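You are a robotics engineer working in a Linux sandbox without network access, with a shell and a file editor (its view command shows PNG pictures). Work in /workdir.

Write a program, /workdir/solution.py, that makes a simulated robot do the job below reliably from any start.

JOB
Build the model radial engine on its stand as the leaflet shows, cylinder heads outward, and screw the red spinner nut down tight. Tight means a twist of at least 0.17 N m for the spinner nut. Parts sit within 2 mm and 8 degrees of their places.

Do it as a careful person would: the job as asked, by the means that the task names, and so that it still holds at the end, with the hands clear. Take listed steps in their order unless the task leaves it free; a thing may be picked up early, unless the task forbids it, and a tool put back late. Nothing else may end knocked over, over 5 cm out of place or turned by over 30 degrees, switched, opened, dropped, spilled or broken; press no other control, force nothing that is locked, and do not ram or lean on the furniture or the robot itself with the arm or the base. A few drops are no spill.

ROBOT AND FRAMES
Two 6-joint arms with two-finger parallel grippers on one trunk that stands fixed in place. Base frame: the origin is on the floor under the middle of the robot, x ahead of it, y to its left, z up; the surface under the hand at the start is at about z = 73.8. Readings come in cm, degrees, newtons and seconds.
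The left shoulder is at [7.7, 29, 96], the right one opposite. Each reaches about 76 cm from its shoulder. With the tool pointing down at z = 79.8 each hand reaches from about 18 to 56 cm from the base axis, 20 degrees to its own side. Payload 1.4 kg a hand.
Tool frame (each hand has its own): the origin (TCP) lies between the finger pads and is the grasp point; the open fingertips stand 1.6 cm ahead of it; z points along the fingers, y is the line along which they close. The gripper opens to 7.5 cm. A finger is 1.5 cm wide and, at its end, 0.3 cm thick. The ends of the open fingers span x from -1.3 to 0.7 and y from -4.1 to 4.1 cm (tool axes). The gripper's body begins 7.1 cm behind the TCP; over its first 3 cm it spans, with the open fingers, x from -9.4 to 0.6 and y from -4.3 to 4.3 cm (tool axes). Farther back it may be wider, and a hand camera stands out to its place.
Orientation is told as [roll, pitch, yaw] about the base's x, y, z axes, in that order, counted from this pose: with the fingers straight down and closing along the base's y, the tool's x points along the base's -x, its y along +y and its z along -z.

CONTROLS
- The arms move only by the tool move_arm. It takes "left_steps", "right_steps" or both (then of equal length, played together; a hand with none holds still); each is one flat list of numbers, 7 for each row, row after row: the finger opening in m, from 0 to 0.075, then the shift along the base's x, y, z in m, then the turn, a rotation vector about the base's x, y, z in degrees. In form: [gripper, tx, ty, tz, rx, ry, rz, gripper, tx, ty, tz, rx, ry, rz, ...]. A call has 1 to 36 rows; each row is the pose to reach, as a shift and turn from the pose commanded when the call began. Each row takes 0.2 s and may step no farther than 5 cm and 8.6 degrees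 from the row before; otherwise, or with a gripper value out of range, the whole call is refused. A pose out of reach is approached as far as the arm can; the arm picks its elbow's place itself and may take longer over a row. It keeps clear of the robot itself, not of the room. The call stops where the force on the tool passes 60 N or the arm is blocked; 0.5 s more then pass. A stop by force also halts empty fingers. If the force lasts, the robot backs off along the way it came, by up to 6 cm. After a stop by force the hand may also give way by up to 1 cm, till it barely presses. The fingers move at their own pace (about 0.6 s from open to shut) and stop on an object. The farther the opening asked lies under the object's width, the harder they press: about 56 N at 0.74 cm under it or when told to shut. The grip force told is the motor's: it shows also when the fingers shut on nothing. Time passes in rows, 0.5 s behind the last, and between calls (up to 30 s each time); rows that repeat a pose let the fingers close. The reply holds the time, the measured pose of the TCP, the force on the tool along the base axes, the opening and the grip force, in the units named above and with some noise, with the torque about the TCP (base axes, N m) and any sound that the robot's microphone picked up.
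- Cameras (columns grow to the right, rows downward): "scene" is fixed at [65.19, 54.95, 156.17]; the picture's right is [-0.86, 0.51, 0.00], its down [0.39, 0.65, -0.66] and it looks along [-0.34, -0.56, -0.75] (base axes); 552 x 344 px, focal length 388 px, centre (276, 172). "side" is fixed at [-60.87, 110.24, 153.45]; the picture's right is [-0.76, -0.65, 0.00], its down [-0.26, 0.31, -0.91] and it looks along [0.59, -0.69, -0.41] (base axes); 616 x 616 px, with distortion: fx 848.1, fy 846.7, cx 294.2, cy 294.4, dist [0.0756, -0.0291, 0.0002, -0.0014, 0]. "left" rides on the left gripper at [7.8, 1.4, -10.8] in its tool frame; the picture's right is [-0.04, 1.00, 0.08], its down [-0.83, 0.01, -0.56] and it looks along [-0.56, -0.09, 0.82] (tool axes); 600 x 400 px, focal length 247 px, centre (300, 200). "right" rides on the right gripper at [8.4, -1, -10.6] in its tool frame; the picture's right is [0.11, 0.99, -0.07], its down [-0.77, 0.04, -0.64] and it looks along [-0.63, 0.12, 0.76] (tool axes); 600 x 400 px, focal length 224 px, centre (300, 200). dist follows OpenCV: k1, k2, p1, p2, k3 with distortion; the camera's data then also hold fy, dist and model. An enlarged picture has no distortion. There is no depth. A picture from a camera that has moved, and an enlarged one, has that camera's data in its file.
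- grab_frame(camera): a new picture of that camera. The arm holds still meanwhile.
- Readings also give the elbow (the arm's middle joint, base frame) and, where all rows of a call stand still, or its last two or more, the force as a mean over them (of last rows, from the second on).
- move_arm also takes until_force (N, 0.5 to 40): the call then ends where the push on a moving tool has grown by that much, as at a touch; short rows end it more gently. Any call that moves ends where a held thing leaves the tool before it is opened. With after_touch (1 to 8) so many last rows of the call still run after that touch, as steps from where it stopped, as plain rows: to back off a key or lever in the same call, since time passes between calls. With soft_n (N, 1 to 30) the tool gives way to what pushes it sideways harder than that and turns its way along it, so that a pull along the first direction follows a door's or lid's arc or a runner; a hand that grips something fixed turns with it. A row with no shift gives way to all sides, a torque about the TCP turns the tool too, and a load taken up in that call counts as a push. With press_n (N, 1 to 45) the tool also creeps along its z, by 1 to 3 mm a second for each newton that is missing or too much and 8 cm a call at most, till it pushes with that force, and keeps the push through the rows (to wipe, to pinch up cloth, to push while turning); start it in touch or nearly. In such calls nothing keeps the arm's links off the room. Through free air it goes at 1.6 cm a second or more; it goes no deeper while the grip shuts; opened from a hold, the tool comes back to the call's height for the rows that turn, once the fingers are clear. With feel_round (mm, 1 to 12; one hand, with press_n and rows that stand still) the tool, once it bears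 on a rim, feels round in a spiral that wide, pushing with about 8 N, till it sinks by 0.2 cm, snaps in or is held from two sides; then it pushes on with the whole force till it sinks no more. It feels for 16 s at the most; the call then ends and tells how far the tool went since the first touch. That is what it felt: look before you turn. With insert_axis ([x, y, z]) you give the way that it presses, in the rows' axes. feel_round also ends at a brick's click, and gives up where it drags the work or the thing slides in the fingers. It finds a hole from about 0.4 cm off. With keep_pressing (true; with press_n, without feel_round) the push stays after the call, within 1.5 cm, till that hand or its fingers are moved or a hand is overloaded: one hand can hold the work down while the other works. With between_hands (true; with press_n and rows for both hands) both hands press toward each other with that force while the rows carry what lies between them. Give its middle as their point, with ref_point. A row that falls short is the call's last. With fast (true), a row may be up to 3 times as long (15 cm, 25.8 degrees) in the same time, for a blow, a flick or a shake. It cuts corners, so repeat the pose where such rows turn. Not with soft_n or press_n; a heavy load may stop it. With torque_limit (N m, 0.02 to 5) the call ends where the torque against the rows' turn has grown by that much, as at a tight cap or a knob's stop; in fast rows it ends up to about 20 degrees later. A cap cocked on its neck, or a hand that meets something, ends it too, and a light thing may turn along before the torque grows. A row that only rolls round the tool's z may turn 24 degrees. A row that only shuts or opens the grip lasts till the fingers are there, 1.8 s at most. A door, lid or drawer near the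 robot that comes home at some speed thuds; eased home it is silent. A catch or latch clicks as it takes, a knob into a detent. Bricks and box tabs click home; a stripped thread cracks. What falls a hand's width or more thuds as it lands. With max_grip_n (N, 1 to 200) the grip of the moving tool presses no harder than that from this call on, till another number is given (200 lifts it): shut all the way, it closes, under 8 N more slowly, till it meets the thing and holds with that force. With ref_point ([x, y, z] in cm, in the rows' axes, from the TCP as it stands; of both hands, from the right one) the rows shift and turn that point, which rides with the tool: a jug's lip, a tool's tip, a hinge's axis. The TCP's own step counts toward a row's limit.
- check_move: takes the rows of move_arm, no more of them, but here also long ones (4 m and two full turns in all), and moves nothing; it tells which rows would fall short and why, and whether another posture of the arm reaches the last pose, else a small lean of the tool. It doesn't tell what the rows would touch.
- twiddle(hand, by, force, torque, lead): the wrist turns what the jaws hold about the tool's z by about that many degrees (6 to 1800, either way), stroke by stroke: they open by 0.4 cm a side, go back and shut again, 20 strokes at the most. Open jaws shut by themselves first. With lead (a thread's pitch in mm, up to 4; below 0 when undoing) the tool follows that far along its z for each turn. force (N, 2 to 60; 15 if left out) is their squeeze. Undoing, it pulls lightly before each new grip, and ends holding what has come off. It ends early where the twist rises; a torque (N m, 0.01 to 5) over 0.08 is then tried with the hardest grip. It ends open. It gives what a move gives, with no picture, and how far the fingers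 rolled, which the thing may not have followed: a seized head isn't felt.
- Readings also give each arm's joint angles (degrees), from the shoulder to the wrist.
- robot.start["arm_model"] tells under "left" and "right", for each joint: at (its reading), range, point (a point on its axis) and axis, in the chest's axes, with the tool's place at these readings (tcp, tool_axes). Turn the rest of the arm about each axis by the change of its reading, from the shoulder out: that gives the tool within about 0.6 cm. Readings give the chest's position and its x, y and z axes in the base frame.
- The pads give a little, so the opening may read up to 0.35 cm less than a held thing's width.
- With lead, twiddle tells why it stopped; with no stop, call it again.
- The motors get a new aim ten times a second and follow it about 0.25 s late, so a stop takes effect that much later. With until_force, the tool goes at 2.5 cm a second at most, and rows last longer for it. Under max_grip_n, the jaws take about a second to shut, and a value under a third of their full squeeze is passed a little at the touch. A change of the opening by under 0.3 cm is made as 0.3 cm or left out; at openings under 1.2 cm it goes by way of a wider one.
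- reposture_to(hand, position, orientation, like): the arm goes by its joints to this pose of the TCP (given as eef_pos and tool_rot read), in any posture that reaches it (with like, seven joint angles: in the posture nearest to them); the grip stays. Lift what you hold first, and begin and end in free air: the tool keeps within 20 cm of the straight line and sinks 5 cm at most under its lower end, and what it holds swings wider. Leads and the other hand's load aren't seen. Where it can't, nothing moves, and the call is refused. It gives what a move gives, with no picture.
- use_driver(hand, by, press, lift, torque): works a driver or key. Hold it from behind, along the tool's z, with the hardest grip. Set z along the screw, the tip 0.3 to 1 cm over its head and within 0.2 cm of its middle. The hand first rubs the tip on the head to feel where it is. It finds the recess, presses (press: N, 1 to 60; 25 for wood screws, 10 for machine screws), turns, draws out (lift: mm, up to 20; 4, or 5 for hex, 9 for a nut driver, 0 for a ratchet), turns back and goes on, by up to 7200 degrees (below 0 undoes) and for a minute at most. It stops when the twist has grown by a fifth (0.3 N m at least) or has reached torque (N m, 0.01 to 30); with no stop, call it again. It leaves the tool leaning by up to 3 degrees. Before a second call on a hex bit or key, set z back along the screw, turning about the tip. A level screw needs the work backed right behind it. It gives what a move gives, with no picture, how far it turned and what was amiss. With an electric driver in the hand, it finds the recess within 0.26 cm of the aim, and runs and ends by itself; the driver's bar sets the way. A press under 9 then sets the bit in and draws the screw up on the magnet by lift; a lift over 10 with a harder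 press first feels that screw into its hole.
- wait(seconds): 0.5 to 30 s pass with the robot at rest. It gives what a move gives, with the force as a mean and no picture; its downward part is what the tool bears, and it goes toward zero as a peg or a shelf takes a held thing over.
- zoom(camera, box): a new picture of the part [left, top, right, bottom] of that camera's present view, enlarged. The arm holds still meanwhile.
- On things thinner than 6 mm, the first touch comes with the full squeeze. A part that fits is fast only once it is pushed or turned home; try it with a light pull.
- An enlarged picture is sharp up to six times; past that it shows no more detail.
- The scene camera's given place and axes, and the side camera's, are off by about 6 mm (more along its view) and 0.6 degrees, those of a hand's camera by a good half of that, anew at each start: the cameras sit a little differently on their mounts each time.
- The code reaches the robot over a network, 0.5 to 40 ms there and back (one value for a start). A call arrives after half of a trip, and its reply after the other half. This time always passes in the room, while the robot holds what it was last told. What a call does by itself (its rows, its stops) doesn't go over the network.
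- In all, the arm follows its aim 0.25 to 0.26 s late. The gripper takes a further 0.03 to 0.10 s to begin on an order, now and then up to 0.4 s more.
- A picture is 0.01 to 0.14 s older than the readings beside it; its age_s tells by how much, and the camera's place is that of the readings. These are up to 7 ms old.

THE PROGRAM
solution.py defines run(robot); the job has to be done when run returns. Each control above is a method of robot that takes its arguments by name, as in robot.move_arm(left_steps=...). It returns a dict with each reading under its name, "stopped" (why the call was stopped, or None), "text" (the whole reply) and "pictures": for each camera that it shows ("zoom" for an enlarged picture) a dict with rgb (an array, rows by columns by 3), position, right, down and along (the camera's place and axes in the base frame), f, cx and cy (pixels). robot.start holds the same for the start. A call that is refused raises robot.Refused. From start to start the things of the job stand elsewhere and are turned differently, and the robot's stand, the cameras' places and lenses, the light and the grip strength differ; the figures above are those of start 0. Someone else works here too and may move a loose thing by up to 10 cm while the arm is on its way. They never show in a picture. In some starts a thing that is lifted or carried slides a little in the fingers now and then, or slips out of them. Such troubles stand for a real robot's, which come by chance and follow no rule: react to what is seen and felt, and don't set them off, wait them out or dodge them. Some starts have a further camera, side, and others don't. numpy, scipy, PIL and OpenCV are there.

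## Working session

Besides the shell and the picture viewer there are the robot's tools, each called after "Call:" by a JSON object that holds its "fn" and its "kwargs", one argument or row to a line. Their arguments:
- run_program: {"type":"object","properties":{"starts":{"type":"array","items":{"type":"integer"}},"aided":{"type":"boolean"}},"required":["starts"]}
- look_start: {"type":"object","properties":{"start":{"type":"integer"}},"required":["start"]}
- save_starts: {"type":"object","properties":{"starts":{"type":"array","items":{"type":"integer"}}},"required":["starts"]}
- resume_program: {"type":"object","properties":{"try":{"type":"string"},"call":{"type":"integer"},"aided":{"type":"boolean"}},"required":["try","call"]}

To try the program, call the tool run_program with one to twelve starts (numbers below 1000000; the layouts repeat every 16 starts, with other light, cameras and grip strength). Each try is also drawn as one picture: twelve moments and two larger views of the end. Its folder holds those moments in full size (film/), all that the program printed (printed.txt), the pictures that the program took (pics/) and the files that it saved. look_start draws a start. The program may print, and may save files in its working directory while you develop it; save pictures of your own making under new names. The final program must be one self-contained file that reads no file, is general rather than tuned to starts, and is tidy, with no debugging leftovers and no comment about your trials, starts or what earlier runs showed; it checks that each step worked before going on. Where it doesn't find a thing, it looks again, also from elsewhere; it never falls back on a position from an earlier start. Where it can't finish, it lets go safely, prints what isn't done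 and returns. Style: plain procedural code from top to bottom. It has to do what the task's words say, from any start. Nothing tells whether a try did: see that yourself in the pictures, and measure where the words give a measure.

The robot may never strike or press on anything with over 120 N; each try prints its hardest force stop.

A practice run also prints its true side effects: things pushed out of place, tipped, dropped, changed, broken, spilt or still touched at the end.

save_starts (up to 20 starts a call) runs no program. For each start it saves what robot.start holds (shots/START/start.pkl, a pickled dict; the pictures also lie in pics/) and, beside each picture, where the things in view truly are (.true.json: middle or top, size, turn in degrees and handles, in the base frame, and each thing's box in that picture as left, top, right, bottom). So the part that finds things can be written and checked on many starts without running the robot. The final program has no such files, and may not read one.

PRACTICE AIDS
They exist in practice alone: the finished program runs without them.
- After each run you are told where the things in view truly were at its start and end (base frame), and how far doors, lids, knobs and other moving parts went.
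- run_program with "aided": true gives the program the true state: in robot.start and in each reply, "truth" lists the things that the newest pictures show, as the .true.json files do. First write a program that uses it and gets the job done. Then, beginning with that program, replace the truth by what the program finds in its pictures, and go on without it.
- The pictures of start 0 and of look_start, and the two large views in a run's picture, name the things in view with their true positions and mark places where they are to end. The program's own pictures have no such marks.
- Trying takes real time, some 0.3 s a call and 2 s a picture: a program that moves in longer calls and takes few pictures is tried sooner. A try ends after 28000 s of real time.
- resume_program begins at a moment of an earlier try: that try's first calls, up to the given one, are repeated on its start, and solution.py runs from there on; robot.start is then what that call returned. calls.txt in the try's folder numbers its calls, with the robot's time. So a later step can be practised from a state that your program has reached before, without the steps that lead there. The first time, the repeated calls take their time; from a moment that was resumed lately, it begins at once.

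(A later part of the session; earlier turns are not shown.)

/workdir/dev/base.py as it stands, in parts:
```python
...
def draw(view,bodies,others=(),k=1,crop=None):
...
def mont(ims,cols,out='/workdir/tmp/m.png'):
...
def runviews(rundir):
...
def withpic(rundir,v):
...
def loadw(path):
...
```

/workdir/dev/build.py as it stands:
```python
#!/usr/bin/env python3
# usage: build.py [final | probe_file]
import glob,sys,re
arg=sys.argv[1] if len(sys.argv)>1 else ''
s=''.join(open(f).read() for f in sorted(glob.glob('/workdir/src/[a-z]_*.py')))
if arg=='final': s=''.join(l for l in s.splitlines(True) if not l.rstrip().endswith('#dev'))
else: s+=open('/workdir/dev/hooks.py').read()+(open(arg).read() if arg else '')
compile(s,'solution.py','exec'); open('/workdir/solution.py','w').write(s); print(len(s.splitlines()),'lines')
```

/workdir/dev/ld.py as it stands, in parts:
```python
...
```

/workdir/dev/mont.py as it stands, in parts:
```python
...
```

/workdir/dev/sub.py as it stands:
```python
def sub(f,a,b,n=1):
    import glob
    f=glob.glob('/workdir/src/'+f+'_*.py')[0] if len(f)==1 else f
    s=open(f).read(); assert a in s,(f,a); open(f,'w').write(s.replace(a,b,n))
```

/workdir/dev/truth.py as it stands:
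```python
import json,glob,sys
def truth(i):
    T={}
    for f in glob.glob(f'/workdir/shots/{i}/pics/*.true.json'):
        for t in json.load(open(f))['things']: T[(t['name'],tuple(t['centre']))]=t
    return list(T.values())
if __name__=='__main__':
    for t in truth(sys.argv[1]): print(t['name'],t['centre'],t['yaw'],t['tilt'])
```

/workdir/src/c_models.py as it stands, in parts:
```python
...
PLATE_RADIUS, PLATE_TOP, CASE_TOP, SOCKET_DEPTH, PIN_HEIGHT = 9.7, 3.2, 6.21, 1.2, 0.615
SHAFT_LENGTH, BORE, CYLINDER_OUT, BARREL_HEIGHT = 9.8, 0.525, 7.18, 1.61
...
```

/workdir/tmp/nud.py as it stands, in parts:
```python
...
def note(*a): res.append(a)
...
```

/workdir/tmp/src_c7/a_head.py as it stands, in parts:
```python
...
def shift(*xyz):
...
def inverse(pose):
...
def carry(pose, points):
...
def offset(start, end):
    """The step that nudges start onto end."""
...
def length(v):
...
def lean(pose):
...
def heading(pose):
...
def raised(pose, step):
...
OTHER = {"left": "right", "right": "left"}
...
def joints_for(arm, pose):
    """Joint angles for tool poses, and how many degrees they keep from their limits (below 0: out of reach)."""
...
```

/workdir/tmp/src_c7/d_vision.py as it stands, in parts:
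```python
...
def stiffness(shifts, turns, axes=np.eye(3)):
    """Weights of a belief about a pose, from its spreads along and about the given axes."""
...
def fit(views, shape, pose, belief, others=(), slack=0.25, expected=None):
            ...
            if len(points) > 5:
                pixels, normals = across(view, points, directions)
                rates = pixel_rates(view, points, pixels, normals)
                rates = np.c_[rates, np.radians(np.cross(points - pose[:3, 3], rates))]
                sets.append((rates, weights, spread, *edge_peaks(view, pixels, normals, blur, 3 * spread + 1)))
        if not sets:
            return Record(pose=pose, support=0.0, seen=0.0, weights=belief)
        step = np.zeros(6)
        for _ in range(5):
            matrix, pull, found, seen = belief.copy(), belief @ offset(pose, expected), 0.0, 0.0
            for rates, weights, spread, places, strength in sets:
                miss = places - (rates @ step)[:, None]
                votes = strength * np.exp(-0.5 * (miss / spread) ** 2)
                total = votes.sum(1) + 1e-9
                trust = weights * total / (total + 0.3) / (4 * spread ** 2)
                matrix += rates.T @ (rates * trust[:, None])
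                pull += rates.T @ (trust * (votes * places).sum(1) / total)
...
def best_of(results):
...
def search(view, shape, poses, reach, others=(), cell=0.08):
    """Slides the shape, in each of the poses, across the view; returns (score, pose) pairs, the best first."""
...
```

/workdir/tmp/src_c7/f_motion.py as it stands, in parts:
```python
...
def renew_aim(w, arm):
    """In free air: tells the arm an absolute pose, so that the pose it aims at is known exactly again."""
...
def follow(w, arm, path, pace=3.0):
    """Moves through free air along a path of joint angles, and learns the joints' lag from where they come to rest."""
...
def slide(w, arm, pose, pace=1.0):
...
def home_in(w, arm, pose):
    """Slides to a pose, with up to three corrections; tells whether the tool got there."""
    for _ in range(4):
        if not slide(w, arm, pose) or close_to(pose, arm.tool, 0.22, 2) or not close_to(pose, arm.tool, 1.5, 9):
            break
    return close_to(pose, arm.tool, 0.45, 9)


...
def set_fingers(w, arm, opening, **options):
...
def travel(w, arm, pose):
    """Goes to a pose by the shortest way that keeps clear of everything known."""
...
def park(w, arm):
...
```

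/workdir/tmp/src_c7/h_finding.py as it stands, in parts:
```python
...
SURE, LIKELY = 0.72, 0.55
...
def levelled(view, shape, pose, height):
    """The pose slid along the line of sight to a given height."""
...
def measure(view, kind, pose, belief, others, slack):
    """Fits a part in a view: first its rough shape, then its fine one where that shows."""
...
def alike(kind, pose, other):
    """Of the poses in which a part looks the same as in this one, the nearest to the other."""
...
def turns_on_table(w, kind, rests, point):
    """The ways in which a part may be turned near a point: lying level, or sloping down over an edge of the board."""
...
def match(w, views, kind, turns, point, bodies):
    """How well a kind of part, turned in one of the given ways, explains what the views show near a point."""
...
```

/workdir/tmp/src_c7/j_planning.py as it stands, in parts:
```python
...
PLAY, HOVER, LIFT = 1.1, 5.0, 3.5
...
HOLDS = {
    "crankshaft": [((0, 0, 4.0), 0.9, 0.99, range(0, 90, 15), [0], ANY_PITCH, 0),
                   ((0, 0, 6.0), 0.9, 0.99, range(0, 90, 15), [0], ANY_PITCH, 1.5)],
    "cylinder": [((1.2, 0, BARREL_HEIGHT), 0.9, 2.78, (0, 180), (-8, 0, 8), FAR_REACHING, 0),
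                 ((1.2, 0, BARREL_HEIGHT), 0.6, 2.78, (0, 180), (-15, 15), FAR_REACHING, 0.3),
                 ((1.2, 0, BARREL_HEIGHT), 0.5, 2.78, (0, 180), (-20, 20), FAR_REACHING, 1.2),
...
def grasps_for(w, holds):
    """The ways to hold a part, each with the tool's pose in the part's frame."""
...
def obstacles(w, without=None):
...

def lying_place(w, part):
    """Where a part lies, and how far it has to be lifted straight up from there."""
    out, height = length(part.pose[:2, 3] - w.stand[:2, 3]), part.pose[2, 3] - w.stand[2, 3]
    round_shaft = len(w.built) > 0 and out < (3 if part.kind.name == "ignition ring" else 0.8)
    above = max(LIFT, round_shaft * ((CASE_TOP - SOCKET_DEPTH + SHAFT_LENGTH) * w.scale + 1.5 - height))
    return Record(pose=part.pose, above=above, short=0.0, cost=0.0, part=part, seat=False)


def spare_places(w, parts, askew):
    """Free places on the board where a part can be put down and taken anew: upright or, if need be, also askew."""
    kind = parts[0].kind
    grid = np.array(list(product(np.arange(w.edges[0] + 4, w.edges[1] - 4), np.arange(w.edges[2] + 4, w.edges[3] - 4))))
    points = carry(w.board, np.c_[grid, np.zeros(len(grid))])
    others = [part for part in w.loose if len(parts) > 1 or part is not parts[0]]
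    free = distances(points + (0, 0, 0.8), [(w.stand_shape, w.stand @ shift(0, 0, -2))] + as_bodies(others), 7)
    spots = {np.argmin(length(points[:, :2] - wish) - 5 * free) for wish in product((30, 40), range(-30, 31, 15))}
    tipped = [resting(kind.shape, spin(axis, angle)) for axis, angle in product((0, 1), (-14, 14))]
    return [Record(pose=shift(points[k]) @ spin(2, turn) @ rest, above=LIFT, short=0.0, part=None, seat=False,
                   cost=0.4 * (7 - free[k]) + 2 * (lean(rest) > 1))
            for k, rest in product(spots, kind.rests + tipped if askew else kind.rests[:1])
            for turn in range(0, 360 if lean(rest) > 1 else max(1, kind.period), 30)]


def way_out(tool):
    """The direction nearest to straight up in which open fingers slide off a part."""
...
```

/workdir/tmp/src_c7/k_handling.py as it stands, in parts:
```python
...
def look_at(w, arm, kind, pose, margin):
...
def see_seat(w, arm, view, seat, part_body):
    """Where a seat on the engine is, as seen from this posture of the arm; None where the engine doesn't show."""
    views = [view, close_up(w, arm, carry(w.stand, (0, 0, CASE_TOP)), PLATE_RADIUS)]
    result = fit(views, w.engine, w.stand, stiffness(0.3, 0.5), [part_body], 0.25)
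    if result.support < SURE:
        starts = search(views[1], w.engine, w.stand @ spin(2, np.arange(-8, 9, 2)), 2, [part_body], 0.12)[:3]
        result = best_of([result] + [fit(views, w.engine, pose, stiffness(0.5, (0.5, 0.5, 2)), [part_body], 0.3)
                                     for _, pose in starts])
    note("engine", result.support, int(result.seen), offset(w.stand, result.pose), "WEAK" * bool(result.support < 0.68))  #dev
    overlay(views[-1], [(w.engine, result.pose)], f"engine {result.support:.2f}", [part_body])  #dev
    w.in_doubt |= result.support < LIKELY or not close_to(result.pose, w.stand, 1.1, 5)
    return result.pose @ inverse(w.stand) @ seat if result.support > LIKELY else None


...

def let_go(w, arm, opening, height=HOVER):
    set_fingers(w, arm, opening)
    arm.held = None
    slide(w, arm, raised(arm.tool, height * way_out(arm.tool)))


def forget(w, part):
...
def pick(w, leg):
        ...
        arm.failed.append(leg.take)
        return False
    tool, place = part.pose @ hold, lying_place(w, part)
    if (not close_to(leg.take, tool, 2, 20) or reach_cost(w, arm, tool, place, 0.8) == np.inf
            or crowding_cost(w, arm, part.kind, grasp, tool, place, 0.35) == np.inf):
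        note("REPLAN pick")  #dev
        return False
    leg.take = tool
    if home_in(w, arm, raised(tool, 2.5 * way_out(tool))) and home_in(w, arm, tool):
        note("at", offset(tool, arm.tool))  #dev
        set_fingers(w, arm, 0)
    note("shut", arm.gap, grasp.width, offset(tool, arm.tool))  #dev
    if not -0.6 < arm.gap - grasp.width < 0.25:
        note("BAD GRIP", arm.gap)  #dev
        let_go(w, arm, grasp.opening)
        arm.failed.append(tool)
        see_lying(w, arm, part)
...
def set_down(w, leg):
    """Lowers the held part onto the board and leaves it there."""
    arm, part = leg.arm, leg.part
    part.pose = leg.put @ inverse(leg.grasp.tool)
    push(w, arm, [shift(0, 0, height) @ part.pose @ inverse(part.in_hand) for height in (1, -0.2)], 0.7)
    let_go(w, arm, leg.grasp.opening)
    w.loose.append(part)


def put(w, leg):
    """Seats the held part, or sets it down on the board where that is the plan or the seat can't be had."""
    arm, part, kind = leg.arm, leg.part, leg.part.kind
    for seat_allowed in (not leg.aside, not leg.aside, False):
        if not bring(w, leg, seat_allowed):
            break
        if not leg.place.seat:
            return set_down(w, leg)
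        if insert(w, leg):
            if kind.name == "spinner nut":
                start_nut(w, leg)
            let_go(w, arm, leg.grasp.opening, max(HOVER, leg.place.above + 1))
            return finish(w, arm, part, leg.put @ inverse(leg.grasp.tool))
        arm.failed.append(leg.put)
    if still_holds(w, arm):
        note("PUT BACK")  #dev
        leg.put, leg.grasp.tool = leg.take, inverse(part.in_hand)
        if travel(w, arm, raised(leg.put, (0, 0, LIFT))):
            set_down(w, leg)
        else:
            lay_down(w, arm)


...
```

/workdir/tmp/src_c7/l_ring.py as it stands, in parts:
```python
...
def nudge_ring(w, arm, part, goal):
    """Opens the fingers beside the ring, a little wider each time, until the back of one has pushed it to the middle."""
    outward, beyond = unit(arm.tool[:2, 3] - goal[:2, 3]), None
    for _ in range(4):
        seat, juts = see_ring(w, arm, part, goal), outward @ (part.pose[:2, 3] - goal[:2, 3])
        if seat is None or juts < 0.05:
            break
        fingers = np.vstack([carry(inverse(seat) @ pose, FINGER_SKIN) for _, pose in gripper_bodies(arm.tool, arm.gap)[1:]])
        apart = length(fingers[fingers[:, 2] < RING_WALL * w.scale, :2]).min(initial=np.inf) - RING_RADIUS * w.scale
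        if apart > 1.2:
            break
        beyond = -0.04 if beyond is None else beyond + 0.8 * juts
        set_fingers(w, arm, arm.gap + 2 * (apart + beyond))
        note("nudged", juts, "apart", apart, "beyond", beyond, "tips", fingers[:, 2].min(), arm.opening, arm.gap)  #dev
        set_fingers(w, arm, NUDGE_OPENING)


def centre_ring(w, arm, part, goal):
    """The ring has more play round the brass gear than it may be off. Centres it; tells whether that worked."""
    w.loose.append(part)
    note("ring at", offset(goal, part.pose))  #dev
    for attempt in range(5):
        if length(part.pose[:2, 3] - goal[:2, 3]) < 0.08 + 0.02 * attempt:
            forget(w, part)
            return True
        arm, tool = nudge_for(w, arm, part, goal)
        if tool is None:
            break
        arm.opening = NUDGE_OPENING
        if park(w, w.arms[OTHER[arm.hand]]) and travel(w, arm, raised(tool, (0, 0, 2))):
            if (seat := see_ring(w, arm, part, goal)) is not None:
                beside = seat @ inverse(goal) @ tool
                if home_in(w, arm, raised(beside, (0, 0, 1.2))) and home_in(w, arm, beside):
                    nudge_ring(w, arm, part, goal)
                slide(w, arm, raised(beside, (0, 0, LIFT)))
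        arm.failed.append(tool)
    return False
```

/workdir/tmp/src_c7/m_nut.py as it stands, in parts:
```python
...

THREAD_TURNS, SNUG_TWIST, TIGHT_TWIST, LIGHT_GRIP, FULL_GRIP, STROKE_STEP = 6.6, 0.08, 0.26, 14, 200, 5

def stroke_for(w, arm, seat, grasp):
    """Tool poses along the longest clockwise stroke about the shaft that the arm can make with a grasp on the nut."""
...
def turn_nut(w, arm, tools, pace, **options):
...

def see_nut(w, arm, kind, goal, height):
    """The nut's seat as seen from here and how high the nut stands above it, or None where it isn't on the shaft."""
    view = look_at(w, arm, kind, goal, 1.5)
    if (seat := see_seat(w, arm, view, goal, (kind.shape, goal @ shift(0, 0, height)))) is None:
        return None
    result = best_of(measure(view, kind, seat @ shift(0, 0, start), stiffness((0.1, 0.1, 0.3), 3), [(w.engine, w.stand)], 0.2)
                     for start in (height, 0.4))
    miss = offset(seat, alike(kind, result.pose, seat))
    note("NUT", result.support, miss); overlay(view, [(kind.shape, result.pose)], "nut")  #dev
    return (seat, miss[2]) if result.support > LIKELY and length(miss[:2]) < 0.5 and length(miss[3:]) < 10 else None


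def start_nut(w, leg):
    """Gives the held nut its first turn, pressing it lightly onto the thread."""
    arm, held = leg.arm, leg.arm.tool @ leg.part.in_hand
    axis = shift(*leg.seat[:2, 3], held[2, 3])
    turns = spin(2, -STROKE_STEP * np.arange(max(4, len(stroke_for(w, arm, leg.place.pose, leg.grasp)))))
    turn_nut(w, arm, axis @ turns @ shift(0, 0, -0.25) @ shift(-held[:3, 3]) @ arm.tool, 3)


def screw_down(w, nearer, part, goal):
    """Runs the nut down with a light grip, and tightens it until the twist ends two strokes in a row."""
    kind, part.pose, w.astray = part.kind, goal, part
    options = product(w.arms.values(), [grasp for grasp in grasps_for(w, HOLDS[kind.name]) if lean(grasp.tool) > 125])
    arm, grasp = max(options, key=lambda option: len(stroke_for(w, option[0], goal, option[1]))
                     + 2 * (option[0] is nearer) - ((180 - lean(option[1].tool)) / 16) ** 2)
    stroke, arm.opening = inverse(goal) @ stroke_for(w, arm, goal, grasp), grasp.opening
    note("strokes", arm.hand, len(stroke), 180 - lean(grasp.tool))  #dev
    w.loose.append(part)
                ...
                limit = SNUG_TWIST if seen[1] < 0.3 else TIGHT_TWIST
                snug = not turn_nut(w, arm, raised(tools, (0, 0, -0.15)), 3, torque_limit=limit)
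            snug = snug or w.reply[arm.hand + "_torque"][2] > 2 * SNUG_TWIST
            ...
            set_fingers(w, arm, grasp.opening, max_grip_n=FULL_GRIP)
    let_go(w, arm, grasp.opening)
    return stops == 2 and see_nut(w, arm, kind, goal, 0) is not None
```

```bash
cd /workdir && python3 dev/stat.py 026; python3 dev/stat.py 025; cat dev/base.py | head -80; cat dev/ev.sh
```

```text
crankshaft    tries [6] lying 0.75 z -0.02±0.16 held 0.71/0.68 first [-0.04 -0.02  1.58] sd [0.13 0.21 1.59] seated [ 0.05  0.03 -0.03] sd [0.06 0.02 0.04] rel 0.82
cylinder      tries [35 13  3  0  1  0  0  1  0  0  0  1] lying 0.81 z 0.16±0.13 held 0.77/0.66 first [ 0.01  0.03 -0.03] sd [0.05 0.04 0.36] seated [-0.1   0.05  0.07] sd [0.06 0.02 0.03] rel 0.80
brass gear    tries [6] lying 0.70 z 0.17±0.10 held 0.72/0.64 first [ 0.03  0.06 -0.07] sd [0.04 0.08 0.53] seated [0.03 0.09 0.01] sd [0.17 0.06 0.13] rel 0.70
ignition ring tries [4 2] lying 0.90 z 0.06±0.06 held 0.87/0.76 first [-0.14 -0.14  0.21] sd [0.13 0.04 0.28] seated [-0.07  0.13  0.85] sd [0.08 0.03 0.27] rel 0.88
gear cover    tries [6] lying 0.90 z 0.21±0.09 held 0.83/0.73 first [ 0.04  0.02 -0.17] sd [0.03 0.02 0.49] seated [-0.05  0.05  0.07] sd [0.08 0.02 0.05] rel 0.89
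steel gear    tries [6] lying 0.67 z 0.14±0.02 held 0.62/0.55 first [0.   0.05 1.66] sd [0.08 0.08 0.81] seated [ 0.09  0.07 -0.01] sd [0.08 0.03 0.05] rel 0.66
nose case     tries [6] lying 0.93 z 0.23±0.08 held 0.88/0.81 first [-0.03  0.02  0.16] sd [0.09 0.07 0.3 ] seated [0.01 0.05 0.03] sd [0.05 0.02 0.02] rel 0.84
spacer        tries [6] lying 0.88 z 0.13±0.05 held 0.84/0.78 first [ 0.04  0.   -0.22] sd [0.06 0.04 0.45] seated [-0.04  0.05  0.06] sd [0.07 0.02 0.05] rel 0.83
propeller     tries [6] lying 0.89 z -0.06±0.07 held 0.83/0.79 first [-0.01 -0.05 -0.36] sd [0.05 0.06 0.19] seated [-0.05  0.1   0.06] sd [0.09 0.03 0.06] rel 0.85
spinner nut   tries [] lying 0.53 z -0.02±0.14 held 0.86/0.82 first [ 0.03 -0.04 -0.11] sd [0.04 0.04 0.78] 
crankshaft    tries [6 0 1] lying 0.77 z -0.13±0.03 held 0.78/0.74 first [-0.04  0.01  1.61] sd [0.1  0.11 1.04] seated [ 0.08  0.05 -0.06] sd [0.1  0.02 0.07] rel 0.81
cylinder      tries [39 12  9  3] lying 0.81 z 0.17±0.11 held 0.78/0.70 first [0.03 0.02 0.07] sd [0.06 0.04 0.64] seated [-0.11  0.04  0.08] sd [0.05 0.03 0.04] rel 0.81
brass gear    tries [7] lying 0.68 z 0.16±0.18 held 0.68/0.62 first [-0.02  0.02 -0.21] sd [0.08 0.05 0.58] seated [0.05 0.1  0.01] sd [0.17 0.05 0.09] rel 0.69
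ignition ring tries [4 2 1] lying 0.91 z 0.10±0.06 held 0.89/0.85 first [-0.24 -0.16 -0.17] sd [0.05 0.14 0.28] seated [-0.06  0.12  0.89] sd [0.07 0.06 0.17] rel 0.91
gear cover    tries [7] lying 0.90 z 0.24±0.05 held 0.88/0.78 first [ 0.    0.05 -0.01] sd [0.04 0.02 0.4 ] seated [-0.08  0.06  0.08] sd [0.07 0.01 0.07] rel 0.92
steel gear    tries [7] lying 0.68 z 0.15±0.06 held 0.62/0.56 first [0.01 0.01 1.97] sd [0.07 0.03 1.71] seated [-0.01  0.05  0.05] sd [0.1  0.02 0.05] rel 0.69
nose case     tries [7] lying 0.94 z 0.21±0.12 held 0.88/0.81 first [0.02 0.04 0.03] sd [0.05 0.03 0.38] seated [0.01 0.06 0.03] sd [0.04 0.02 0.02] rel 0.87
spacer        tries [7] lying 0.93 z 0.08±0.04 held 0.83/0.75 first [0.02 0.   0.2 ] sd [0.07 0.05 0.3 ] seated [0.04 0.06 0.01] sd [0.06 0.01 0.03] rel 0.79
propeller     tries [7] lying 0.89 z -0.02±0.11 held 0.81/0.73 first [-0.02 -0.07 -0.37] sd [0.08 0.08 0.22] seated [-0.01  0.09  0.05] sd [0.04 0.02 0.04] rel 0.84
spinner nut   tries [] lying 0.88 z 0.05±0.07 held 0.88/0.84 first [ 0.02  0.   -1.18] sd [0.04 0.03 0.64] 
import glob,sys,os
sys.path.insert(0,'/workdir/dev')
for _f in sorted(glob.glob('/workdir/src/[a-y]_*.py')): exec(compile(open(_f).read(),_f,'exec'))
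from ld import load
from truth import truth
import json,pickle,time
np.set_printoptions(precision=3,suppress=True,linewidth=170)
def getview(f):
    if isinstance(f,tuple): f=glob.glob(f'/workdir/runs/{f[0]:03d}_*/pics/{f[1]:03d}_*.png')[0]
    d=json.load(open(f[:-3]+'json')); d['rgb']=cv2.imread(f)[:,:,::-1]
    v=as_view(d); v.name=os.path.basename(f)[:-4]; return v
def draw(view,bodies,others=(),k=1,crop=None):
    im=(255*(view.rgb[:,:,::-1]/255.)**.75).astype('uint8'); im=cv2.resize(im,None,fx=k,fy=k,interpolation=cv2.INTER_CUBIC)
    allp=[]
    for i,(shape,pose) in enumerate(bodies):
        _,P,D,W=outline(view,shape,pose,list(others)+[b for j,b in enumerate(bodies) if j!=i],4/k)
        px=((project(view,P)+.5)*k-.5).round().astype(int); allp.append(px)
        im[px[:,1],px[:,0]]=[(0,255,0),(255,255,0),(255,0,255),(0,255,255)][i%4]
    if crop and len(allp[0]):
        lo,hi=allp[0].min(0),allp[0].max(0); c=(lo+hi)/2
        im=cv2.getRectSubPix(im,crop,(int(c[0])+.5,int(c[1])+.5))
    cv2.putText(im,getattr(view,'name',''),(3,12),0,0.4,(0,255,255),1)
    return im
def mont(ims,cols,out='/workdir/tmp/m.png'):
    H=max(i.shape[0] for i in ims); W=max(i.shape[1] for i in ims)
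    ims=[cv2.copyMakeBorder(i,0,H-i.shape[0],0,W-i.shape[1],0) for i in ims]
    while len(ims)%cols: ims.append(ims[0]*0)
    cv2.imwrite(out,np.vstack([np.hstack(ims[i:i+cols]) for i in range(0,len(ims),cols)]))
def fitparams(build,par,free,obs,spreads=(6,4,3,2,1.5,1,1,.8,.8),sig=.1):
    """obs: list of Record(views,pose,belief,expected,others)"""
    par=dict(par); par0=dict(par)
    for spread in spreads:
        sh=build(**par); D=[]
        for k in free:
            for e in (1e-5,-1e-5):
                E=build(**{**par,k:par[k]+e}).edges
                if len(E)==len(sh.edges): break
            D.append((E[:,:3]-sh.edges[:,:3])/e)
        D=np.array(D); nf=len(free); N=nf+6*len(obs); sets=[]
        for i,o in enumerate(obs):
            for v in o.views:
                idx,P,dirs,w=outline(v,sh,o.pose,o.others)
                if len(P)<5: continue
                px,nr=across(v,P,dirs); r=pixel_rates(v,P,px,nr)
                J=np.c_[np.einsum('kij,ij->ik',D[:,idx]@o.pose[:3,:3].T,r),r,np.radians(np.cross(P-o.pose[:3,3],r))]
                sets.append((np.r_[0:nf,nf+6*i:nf+6*i+6],J,w,*edge_peaks(v,px,nr,.7 if spread<2.5 else 1.5,3*spread+1)))
        x=np.zeros(N)
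        for it in range(8):
            A=np.zeros((N,N)); b=np.zeros(N); A[:nf,:nf]=np.eye(nf)/sig**2; b[:nf]=[(par0[k]-par[k])/sig**2 for k in free]
            for i,o in enumerate(obs):
                s=slice(nf+6*i,nf+6*i+6); A[s,s]+=o.belief; b[s]+=o.belief@offset(o.pose,o.expected)
            for ix,J,w,pl,st in sets:
                vo=st*np.exp(-.5*((pl-(J@x[ix])[:,None])/spread)**2); t=vo.sum(1)+1e-9; tr=w*t/(t+.3)/(4*spread**2)
                A[np.ix_(ix,ix)]+=J.T@(J*tr[:,None]); b[ix]+=J.T@(tr*(vo*pl).sum(1)/t)
            x=np.linalg.solve(A,b)
        for j,k in enumerate(free): par[k]+=x[j]
        for i,o in enumerate(obs): o.pose=nudged(o.pose,x[nf+6*i:nf+6*i+6])
    sd=np.sqrt(np.diag(np.linalg.inv(A)))
    print(','.join(f'{k}={par[k]:.3f}' for k in par)); print('sd',' '.join(f'{k}:{s:.3f}' for k,s in zip(free,sd) if s>.01))
    return par
def rd(r,h):
    T=shift(r[h+'_eef_pos']); T[:3,:3]=Rotation.from_euler('xyz',r[h+'_tool_rot'],degrees=True).as_matrix(); return T@POINT_DOWN
def rect(v,T,xr,yr,k,step=1):
    """rectify onto the xy plane of T"""
    X,Y=np.meshgrid(np.arange(xr[0],xr[1],1/k),np.arange(yr[0],yr[1],1/k))
    im=sample(np.ascontiguousarray(v.rgb[:,:,::-1]),project(v,carry(T,np.dstack([X,Y,0*X])))); im=(255*(im/255.)**.55).astype('uint8')
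    for x in np.arange(np.ceil(xr[0]),xr[1],step):
        for y in np.arange(np.ceil(yr[0]),yr[1],step): cv2.circle(im,(int((x-xr[0])*k),int((y-yr[0])*k)),2 if x==0 or y==0 else 1,(0,255,0) if x%5 and y%5 else (0,0,255),-1)
    cv2.putText(im,v.name,(3,12),0,0.4,(0,255,255),1)
    return im
def note(*a): print(*[round(float(x), 2) if isinstance(x, (float, np.floating)) else x for x in a])
def dump(*a): pass
def undump(run,name): return pickle.load(open(glob.glob(f'/workdir/runs/{run:03d}_*/{name}.pkl')[0],'rb'))
def old_survey(i):
    d=pickle.load(open(glob.glob(f'/workdir/runs/01[01]_start{i}/survey.pkl')[0],'rb'))
    for v in d['views']+[d['leaf']]:
        if v.rgb.shape[0]>400: v.rgb=np.ascontiguousarray(stitched([stitched(np.vsplit(c,2)).swapaxes(0,1) for c in np.hsplit(v.rgb,3)]).swapaxes(0,1))
    d['pan']=[v for v in d['views'] if v.rgb.shape[0]>400]; return d
SV=[0,3,4,5,9,10,11,14]
def runviews(rundir):
#!/bin/bash
# counts of events per try of a run
for d in /workdir/runs/$1_*; do echo -n "$(basename $d): "; grep -oE 'NOT THERE|BAD GRIP|SLID|WEAK|REVIEWED|NOT SEATED|INSERT FAILED|LOST|REPLAN|tight travel|STOPPED [a-zA-Z]+ [a-z]*|LOOK AGAIN|STAND MOVED|FALLEN HOME|NO PLAN|ASKEW|ASIDE|PUT BACK|LAY DOWN|REFUSED|down [1-9]|held hidden|KEY' $d/log.txt | sort | uniq -c | sed -E 's/^ +//' | tr '\n' ';'; echo; done
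```

```bash
cd /workdir && sed -n 80,140p dev/base.py; for d in runs/02[3-6]_*; do grep -H "lying crankshaft" $d/log.txt | awk '{ for(i=1;i<=NF;i++) if($i=="lean" && $(i+1)>3) print }' ; done | cut -c1-170; cat dev/lg.sh dev/mo.sh
```

```text
def runviews(rundir):
    out={}
    with open(f'/workdir/runs/{rundir}/views.pkl','rb') as f:
        while True:
            try: n,pose,fl,c,hand,tool,gap,rdg=pickle.load(f)
            except EOFError: break
            out[n]=Record(n=n,name=str(n),pose=pose,f=fl,centre=c,hand=hand,tool=tool,gap=gap,readings=rdg,own=gripper_bodies(tool,gap),wide=False)
    return out
def withpic(rundir,v):
    fs=sorted(glob.glob(f'/workdir/runs/{rundir}/pics/*zoom*.png'),key=lambda f:int(os.path.basename(f).split('_')[0]))
    v.rgb=np.ascontiguousarray(cv2.imread(fs[v.n-1])[:,:,::-1]); return v
def loadw(path):
    w=pickle.load(open('/workdir/runs/'+path+'.pkl','rb')); resize_kit(w,w.scale)
    for p in w.loose+w.built: p.kind=w.kinds[p.kind.name]
    for a in w.arms.values(): a.aim_known=True
    w.furniture=[w.furniture[0],(w.stand_shape,w.stand),w.leaflet]
    w.engine=joined(w.stand_shape,*[moved(p.kind.shape,inverse(w.stand)@p.pose) for p in w.built]); return w
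def panos(rundir,first,count):
    V=runviews(rundir); out=[]
    for k in range(count):
        tiles=[[withpic(rundir,V[first+6*k+3*r+c]) for c in range(3)] for r in range(2)]
        columns=[stitched([t.rgb for t in col]).swapaxes(0,1) for col in zip(*tiles)]
        tiles[0][0].rgb,tiles[0][0].wide=np.ascontiguousarray(stitched(columns).swapaxes(0,1)),True
        out.append(tiles[0][0])
    return out
runs/024_start2/log.txt:[ 118s c75 p55] lying crankshaft 0.78 [-0.23 -0.11  0.05  8.05 10.1   8.68] lean 12.9 z 0.05
runs/026_start49/log.txt:[ 253s c192 p126] lying crankshaft 0.77 [-0.66  0.72  0.25 -9.08  7.85 -6.67] lean 12.0 z 0.25
runs/026_start49/log.txt:[ 270s c201 p128] lying crankshaft 0.45 [ 5.08  1.69  0.3  -1.23 11.94 -9.33] lean 11.99 z 0.3
runs/026_start57/log.txt:[ 138s c75 p55] lying crankshaft 0.77 [-0.36 -0.03  0.1   9.2   7.17  6.66] lean 11.66 z 0.1
runs/026_start57/log.txt:[ 149s c87 p56] lying crankshaft 0.28 [ 0.79 -1.2  -0.06  0.2   2.32 -1.2 ] lean 13.42 z 0.05
runs/026_start57/log.txt:[ 229s c190 p141] lying crankshaft 0.29 [ 2.47  1.12 -0.01  3.42  1.61  0.12] lean 3.78 z -0.86
runs/026_start57/log.txt:[ 411s c397 p310] lying crankshaft 0.44 [ 10.16   6.52  -3.42 -40.99  72.67 -64.39] lean 97.6 z 0.89
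runs/026_start57/log.txt:[ 512s c502 p395] lying crankshaft 0.47 [  3.92  -0.41  -3.92 -22.37 -28.07 -68.06] lean 91.08 z 0.57
runs/026_start58/log.txt:[ 137s c75 p55] lying crankshaft 0.8 [-0.3  -0.15  0.12  3.78 11.36  6.84] lean 11.97 z 0.12
#!/bin/bash
# usage: lg.sh rundir pattern from_call to_call [width]
awk -v a=${3:-0} -v b=${4:-99999} '{ if (match($0,/ c[0-9]+ p/)) { c=substr($0,RSTART+2,RLENGTH-4)+0; if (c>=a && c<=b) print } }' /workdir/runs/$1/log.txt | grep -E "$2" | sed -E 's/^\[ *[0-9]+s //; s/ +/ /g; s/\[ /[/g; s/ \]/]/g; s/np.float64//g' | cut -c1-${5:-130}
#!/bin/bash
# usage: mo.sh rundir cols scale n...
d=$1; c=$2; s=$3; shift 3; fs=""; for n in "$@"; do fs="$fs $(printf "/workdir/runs/$d/o%04d.jpg" $n)"; done
rm -f /workdir/tmp/m.png; /workdir/dev/mont.py /workdir/tmp/m.png $c $s $fs
```

```bash
cd /workdir && cat > tmp/sl.py <<'E'
exec(open('/workdir/dev/base.py').read())
def overlay(*a): pass
ims=[]
for run,n in (('024_start2',55),('026_start49',126),('026_start57',55),('026_start58',55)):
    cps=sorted(int(os.path.basename(f)[1:-4]) for f in glob.glob(f'runs/{run}/w*.pkl'))
    c={55:75,126:192}[n]; cp=max(x for x in cps if x<c); w=loadw(f'{run}/w{cp}')
    view=withpic(run,runviews(run)[n]); part=[p for p in w.loose if p.kind.name=='crankshaft'][0]
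    kind=part.kind; others=obstacles(w,part)[1:]; middle=carry(part.pose,kind.shape.hull.middle)
    print(run,'board xy',carry(inverse(w.board),middle)[:2],np.round(w.edges,1),'lean',lean(part.pose))
    poses=[part.pose,match(w,[view],kind,turns_on_table(w,kind,kind.rests[:1],middle),middle,others).pose]
    for pose in poses:
        st=levelled(view,kind.shape,search(view,kind.shape,[pose],1.0,others)[0][1],pose[2,3])
        r=measure(view,kind,st,stiffness((1,1,.2),5),others,.1); print('   ',round(r.support,3),lean(pose).round(1),lean(r.pose).round(1),r.pose[:3,3],heading(r.pose)%90)
        ims.append(draw(view,[(kind.shape,r.pose)],others,crop=(300,400)))
mont(ims,4)
E
python3 tmp/sl.py
```

```text
024_start2 board xy [ 6.505 32.579] [-16.8  14.  -39.   38.2] lean 0.0
    0.749 0.0 9.3 [56.961 21.362 74.242] 40.60118437382649
    0.792 12.2 12.2 [56.79 21.42 74.45] 40.78455395531007
026_start49 board xy [ 3.2 16.6] [-16.8  13.  -36.4  38.2] lean 0.0
    0.599 0.0 3.4 [46.66   7.337 74.761] 85.30503615800134
    0.799 10.2 10.2 [46.468  7.048 75.217] 84.22898221550723
026_start57 board xy [ 2.915 35.283] [-18.8  12.2 -37.2  40.2] lean 0.0
    0.453 0.0 1.4 [58.546 13.818 73.772] 12.68118741387838
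    0.796 9.7 10.4 [58.267 14.069 74.079] 17.965143005940067
026_start58 board xy [ 5.973 31.912] [-16.   14.4 -37.   39. ] lean 0.0
    0.532 0.0 1.8 [59.311 27.95  75.143] 88.98420822966754
    0.815 10.2 10.2 [58.203 28.407 75.131] 5.92298472535485
```

View /workdir/tmp/m.png

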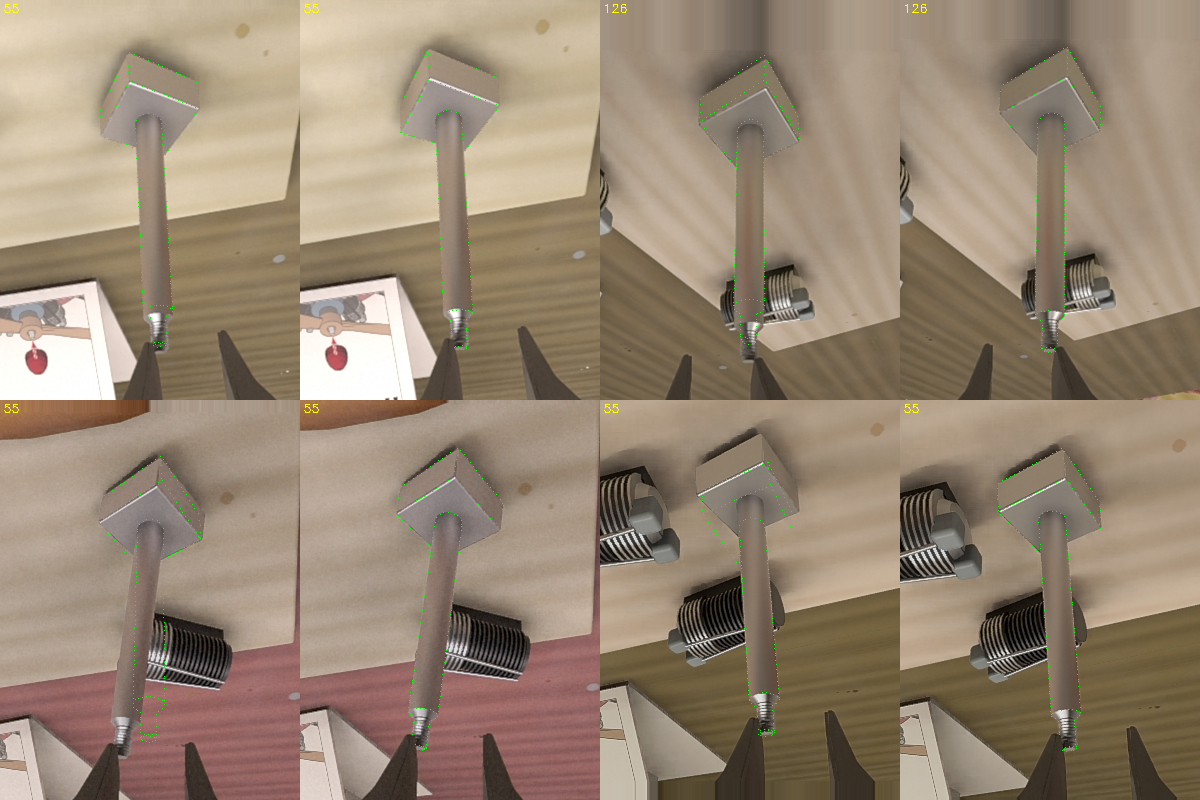

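```bash
cd /workdir && cat dev/nut.py; for s in 11 24 30 52 58 60; do echo == $s; grep -E "stroke |STOPPED the torque|torque grew" runs/026_start$s/log.txt | tail -7 | sed -E 's/^\[ *[0-9]+s //; s/ +/ /g' | cut -c1-200; done
```

```text
import re,sys,glob
for d in sorted(sum([glob.glob(f'/workdir/runs/{a}*/log.txt') for a in sys.argv[1:]],[])):
    out=[]; z=None; lost=''
    for l in open(d):
        if m:=re.search(r'strokes (.*)',l): out.append('['+m[1]+']')
        if m:=re.search(r'NUT \S+ \[(.*)\]',l): z=float(m[1].split()[2]); lost=''
        if 'STOPPED' in l and 'left the tool' in l: lost='L'
        if m:=re.search(r'stroke (\S+) (\w+) (\S+) \[(.*)\] ?(\S*)',l): out.append(f"{'F' if float(m[5] or 0)>25 else ''}{z*100:.0f}/{float(m[1]):.0f}{lost}{'T' if m[2]=='True' else ''}/{float(m[4].split(',')[2])*100:.0f}")
    if out: print(d.split('/')[3][4:],len(out)-1,*out[:2],'..',*out[-9:],f'end {z}')
== 11
c1128 p587] stroke 43.53 False 2.31 [0.03, 0.07, 0.36] 50.6
c1134 p589] KEY stopped in row 10 (left hand) the torque grew by the amount asked; the commanded pose is now the measured one
c1134 p589] STOPPED stopped in row 10 (left hand): the torque grew by the amount asked; the commanded pose is now the measured one []
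c1134 p589] stroke 8.87 True 2.33 [-0.01, -0.08, 0.1] 51.3
c1141 p591] KEY stopped in row 11 (left hand) the torque grew by the amount asked; the commanded pose is now the measured one
c1141 p591] STOPPED stopped in row 11 (left hand): the torque grew by the amount asked; the commanded pose is now the measured one []
c1141 p591] stroke 11.0 True 2.35 [0.0, -0.01, 0.16] 51.3
== 24
c669 p290] stroke 148.7 False 2.52 [0.07, 0.0, 0.16] 13.7
c676 p292] KEY stopped in row 3 (right hand) the torque grew by the amount asked; the commanded pose is now the measured one
c676 p292] STOPPED stopped in row 3 (right hand): the torque grew by the amount asked; the commanded pose is now the measured one []
c676 p292] stroke 0.4 True 2.52 [0.01, -0.08, 0.02] 14.0
c683 p294] KEY stopped in row 14 (right hand) the torque grew by the amount asked; the commanded pose is now the measured one
c683 p294] STOPPED stopped in row 14 (right hand): the torque grew by the amount asked; the commanded pose is now the measured one []
c683 p294] stroke 15.97 True 2.45 [0.02, 0.02, 0.08] 52.9
== 30
c729 p335] stroke 149.83 False 2.34 [0.03, 0.01, 0.04] 10.1
c737 p337] KEY stopped in row 8 (right hand) the torque grew by the amount asked; the commanded pose is now the measured one
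c737 p337] STOPPED stopped in row 8 (right hand): the torque grew by the amount asked; the commanded pose is now the measured one []
c737 p337] stroke 116.48 True 2.31 [0.01, -0.03, 0.02] 14.7
c745 p339] KEY stopped in row 10 (right hand) the torque grew by the amount asked; the commanded pose is now the measured one
c745 p339] STOPPED stopped in row 10 (right hand): the torque grew by the amount asked; the commanded pose is now the measured one []
c745 p339] stroke 10.15 True 2.31 [-0.03, -0.01, 0.04] 59.5
== 52
c742 p342] stroke 44.98 False 2.42 [0.04, 0.06, 0.08] 50.8
c749 p344] KEY stopped in row 9 (left hand) the torque grew by the amount asked; the commanded pose is now the measured one
c749 p344] STOPPED stopped in row 9 (left hand): the torque grew by the amount asked; the commanded pose is now the measured one []
c749 p344] stroke 125.59 True 2.45 [0.02, -0.01, 0.01] 11.5
c757 p346] KEY stopped in row 10 (left hand) the torque grew by the amount asked; the commanded pose is now the measured one
c757 p346] STOPPED stopped in row 10 (left hand): the torque grew by the amount asked; the commanded pose is now the measured one []
c757 p346] stroke 8.13 True 2.42 [-0.01, -0.02, 0.03] 51.0
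== 58
c676 p288] stroke 139.78 False 2.48 [0.07, -0.08, 0.05] 13.9
c683 p290] KEY stopped in row 14 (right hand) the torque grew by the amount asked; the commanded pose is now the measured one
c683 p290] STOPPED stopped in row 14 (right hand): the torque grew by the amount asked; the commanded pose is now the measured one []
c683 p290] stroke 58.44 True 2.51 [0.01, -0.02, -0.06] 14.0
c690 p292] KEY stopped in row 19 (right hand) the torque grew by the amount asked; the commanded pose is now the measured one
c690 p292] STOPPED stopped in row 19 (right hand): the torque grew by the amount asked; the commanded pose is now the measured one []
c690 p292] stroke 23.65 True 2.48 [0.05, -0.02, 0.05] 52.8
== 60
c987 p504] stroke 133.96 False 2.56 [0.06, -0.02, 0.19] 13.9
c994 p506] KEY stopped in row 11 (right hand) the torque grew by the amount asked; the commanded pose is now the measured one
c994 p506] STOPPED stopped in row 11 (right hand): the torque grew by the amount asked; the commanded pose is now the measured one []
c994 p506] stroke 12.15 True 2.5 [0.03, 0.01, 0.07] 55.1
c1001 p508] KEY stopped in row 8 (right hand) the torque grew by the amount asked; the commanded pose is now the measured one
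c1001 p508] STOPPED stopped in row 8 (right hand): the torque grew by the amount asked; the commanded pose is now the measured one []
c1001 p508] stroke 6.7 True 2.46 [0.02, -0.03, 0.09] 55.0
```

```bash
cd /workdir && cat > tmp/e.py <<'E'
exec(open('dev/sub.py').read())
# hover above tall parts
sub('j','''def lying_place(w, part):
    """Where a part lies, and how far it has to be lifted straight up from there."""''','''def lift_for(kind, pose):
    """How far the hand goes straight up from a part, with it or without: the fingers then are clear of a tall one."""
    return max(LIFT, np.ptp(carry(pose, kind.shape.hull.corners)[:, 2]) - 1)


def lying_place(w, part):
    """Where a part lies, and how far it has to be lifted straight up from there."""''')
sub('j','''    above = max(LIFT, round_shaft * ((CASE_TOP - SOCKET_DEPTH + SHAFT_LENGTH) * w.scale + 1.5 - height))
    return Record(pose=part.pose, above=above, short=0.0, cost=0.0, part=part, seat=False)''',
'''    above = round_shaft * ((CASE_TOP - SOCKET_DEPTH + SHAFT_LENGTH) * w.scale + 1.5 - height)
    return Record(pose=part.pose, above=max(above, lift_for(part.kind, part.pose)), short=0.0, cost=0.0, part=part,
                  seat=False)''')
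sub('j','''@ rest, above=LIFT, short=0.0, part=None, seat=False,
                   cost=0.4''','''@ rest, above=lift_for(kind, rest), short=0.0, part=None,
                   seat=False, cost=0.4''')
sub('k','''def let_go(w, arm, opening, height=HOVER):
    set_fingers(w, arm, opening)
    arm.held = None
    slide(w, arm, raised(arm.tool, height * way_out(arm.tool)))''','''def let_go(w, arm, opening, height=0.0):
    set_fingers(w, arm, opening)
    arm.held = None
    slide(w, arm, raised(arm.tool, max(height, HOVER) * way_out(arm.tool)))''')
sub('k','raised(tool, 2.5 * way_out(tool))','raised(tool, (place.above - 1) * way_out(tool))')
sub('k','''        let_go(w, arm, grasp.opening)
        arm.failed''','''        let_go(w, arm, grasp.opening, place.above)
        arm.failed''')
sub('k','''    let_go(w, arm, leg.grasp.opening)
    w.loose''','''    let_go(w, arm, leg.grasp.opening, leg.place.above)
    w.loose''')
sub('k','max(HOVER, leg.place.above + 1))','leg.place.above + 1)')
sub('k','np.arange(-8, 9, 2)), 2,','np.arange(-16, 17, 2)), 2,')
# ring
sub('l','for _ in range(4):','for _ in range(5):')
sub('l','juts < 0.05','juts < 0.06')
sub('l','-0.04 if beyond is None else beyond + 0.8 * juts','-0.22 if beyond is None else beyond + 0.55 * juts')
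sub('l','0.08 + 0.02 * attempt','0.1 + 0.007 * attempt')
s=open('src/m_nut.py').read()
a=s.index('def see_nut'); b=s.index('def start_nut'); c=s.index('def screw_down')
s=s[:a]+'''def see_nut(w, arm, kind, goal, seat, height):
    """The nut's seat as seen from here and how high the nut stands above it, given what was last known of both; None
    where the nut isn't on the shaft."""
    view, belief = look_at(w, arm, kind, goal, 1.5), stiffness((0.1, 0.1, 0.3), 3)
    if (seen := see_seat(w, arm, view, goal, (kind.shape, goal @ shift(0, 0, height)))) is not None:
        seat = seen
    result = best_of(measure(view, kind, seat @ shift(0, 0, start), belief, [(w.engine, w.stand)], 0.2)
                     for start in (height, 0.4))
    miss = offset(seat, alike(kind, result.pose, seat))
    note("NUT", result.support, miss); overlay(view, [(kind.shape, result.pose)], "nut")  #dev
    return (seat, miss[2]) if result.support > LIKELY and length(miss[:2]) < 0.5 and length(miss[3:]) < 10 else None


'''+s[b:c]+'''def make_stroke(w, arm, tools, grasp, hard, limit):
    """Grips the nut, turns it and lets go. Returns how far it was turned, and whether the twist reached the limit."""
    set_fingers(w, arm, 0, max_grip_n=FULL_GRIP if hard else LIGHT_GRIP)
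    turn_nut(w, arm, tools[:5] if hard else raised(tools, (0, 0, -0.15)), 0.5 if hard else 3, torque_limit=limit)
    reached = "torque grew" in (w.reply["stopped"] or "") or w.reply[arm.hand + "_torque"][2] > max(limit, 0.16)
    angle, gripped = length(offset(tools[0], arm.tool)[3:]), arm.gap > 0.8 * grasp.width
    note("stroke", angle, bool(reached and gripped), arm.gap, w.reply[arm.hand + "_torque"], w.reply[arm.hand + "_grip_force"])  #dev
    set_fingers(w, arm, grasp.opening, max_grip_n=FULL_GRIP)
    return angle, reached and gripped


def screw_down(w, nearer, part, goal):
    """Runs the nut down with light strokes and tightens it with short, hard ones: until two in a row reach the twist
    that is wanted, or the whole stand turns along."""
    kind, part.pose, w.astray = part.kind, goal, part
    options = product(w.arms.values(), [grasp for grasp in grasps_for(w, HOLDS[kind.name]) if lean(grasp.tool) > 125])
    arm, grasp = max(options, key=lambda option: len(stroke_for(w, option[0], goal, option[1]))
                     + 2 * (option[0] is nearer) - ((180 - lean(option[1].tool)) / 16) ** 2)
    stroke, arm.opening = inverse(goal) @ stroke_for(w, arm, goal, grasp), grasp.opening
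    note("strokes", arm.hand, len(stroke), 180 - lean(grasp.tool))  #dev
    w.loose.append(part)
    park(w, w.arms[OTHER[arm.hand]])
    arrived = len(stroke) > 1 and travel(w, arm, raised(goal @ stroke[0], (0, 0, 4)))
    forget(w, part)
    seen, turned, hard, reached, stops = arrived and see_nut(w, arm, kind, goal, goal, 0.7), 0, False, False, 0
    while seen and stops < 2 and turned < 2 * 360 * THREAD_TURNS:
        seat, height = seen
        tools = seat @ shift(0, 0, np.clip(height, 0, 1) + 0.12) @ stroke
        renew_aim(w, arm)
        here = length(offset(arm.tool, tools)[:, 3:]).argmin()
        follow(w, arm, joints_for(arm, tools[here::-1])[0], 1.5)
        seen = see_nut(w, arm, kind, goal, seat, height)
        if seen and hard and offset(seat, seen[0])[5] < -3:
            note("STAND TURNED", offset(seat, seen[0]))  #dev
            stops = 2
        elif seen:
            hard = reached or (turned > 360 * THREAD_TURNS and not hard)
            limit = TIGHT_TWIST if hard or seen[1] > 0.3 else SNUG_TWIST
            angle, reached = make_stroke(w, arm, tools, grasp, hard, limit)
            stops, turned = (stops + 1) * (hard and reached), turned + max(angle, 40)
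    let_go(w, arm, grasp.opening)
    return stops == 2 and seen[1] < 0.3
'''
s=s.replace('6.6, 0.08, 0.26, 14','6, 0.08, 0.25, 14')
open('src/m_nut.py','w').write(s)
E
python3 tmp/e.py && python3 dev/build.py && grep -c aloft runs/0{1[5-9],2}*/log.txt | grep -v ':0'; grep -h "  found" runs/0{1[5-9],2}*/log.txt | wc -l
```

```text
2101 lines
runs/024_start3/log.txt:19
runs/026_start11/log.txt:453
41
```

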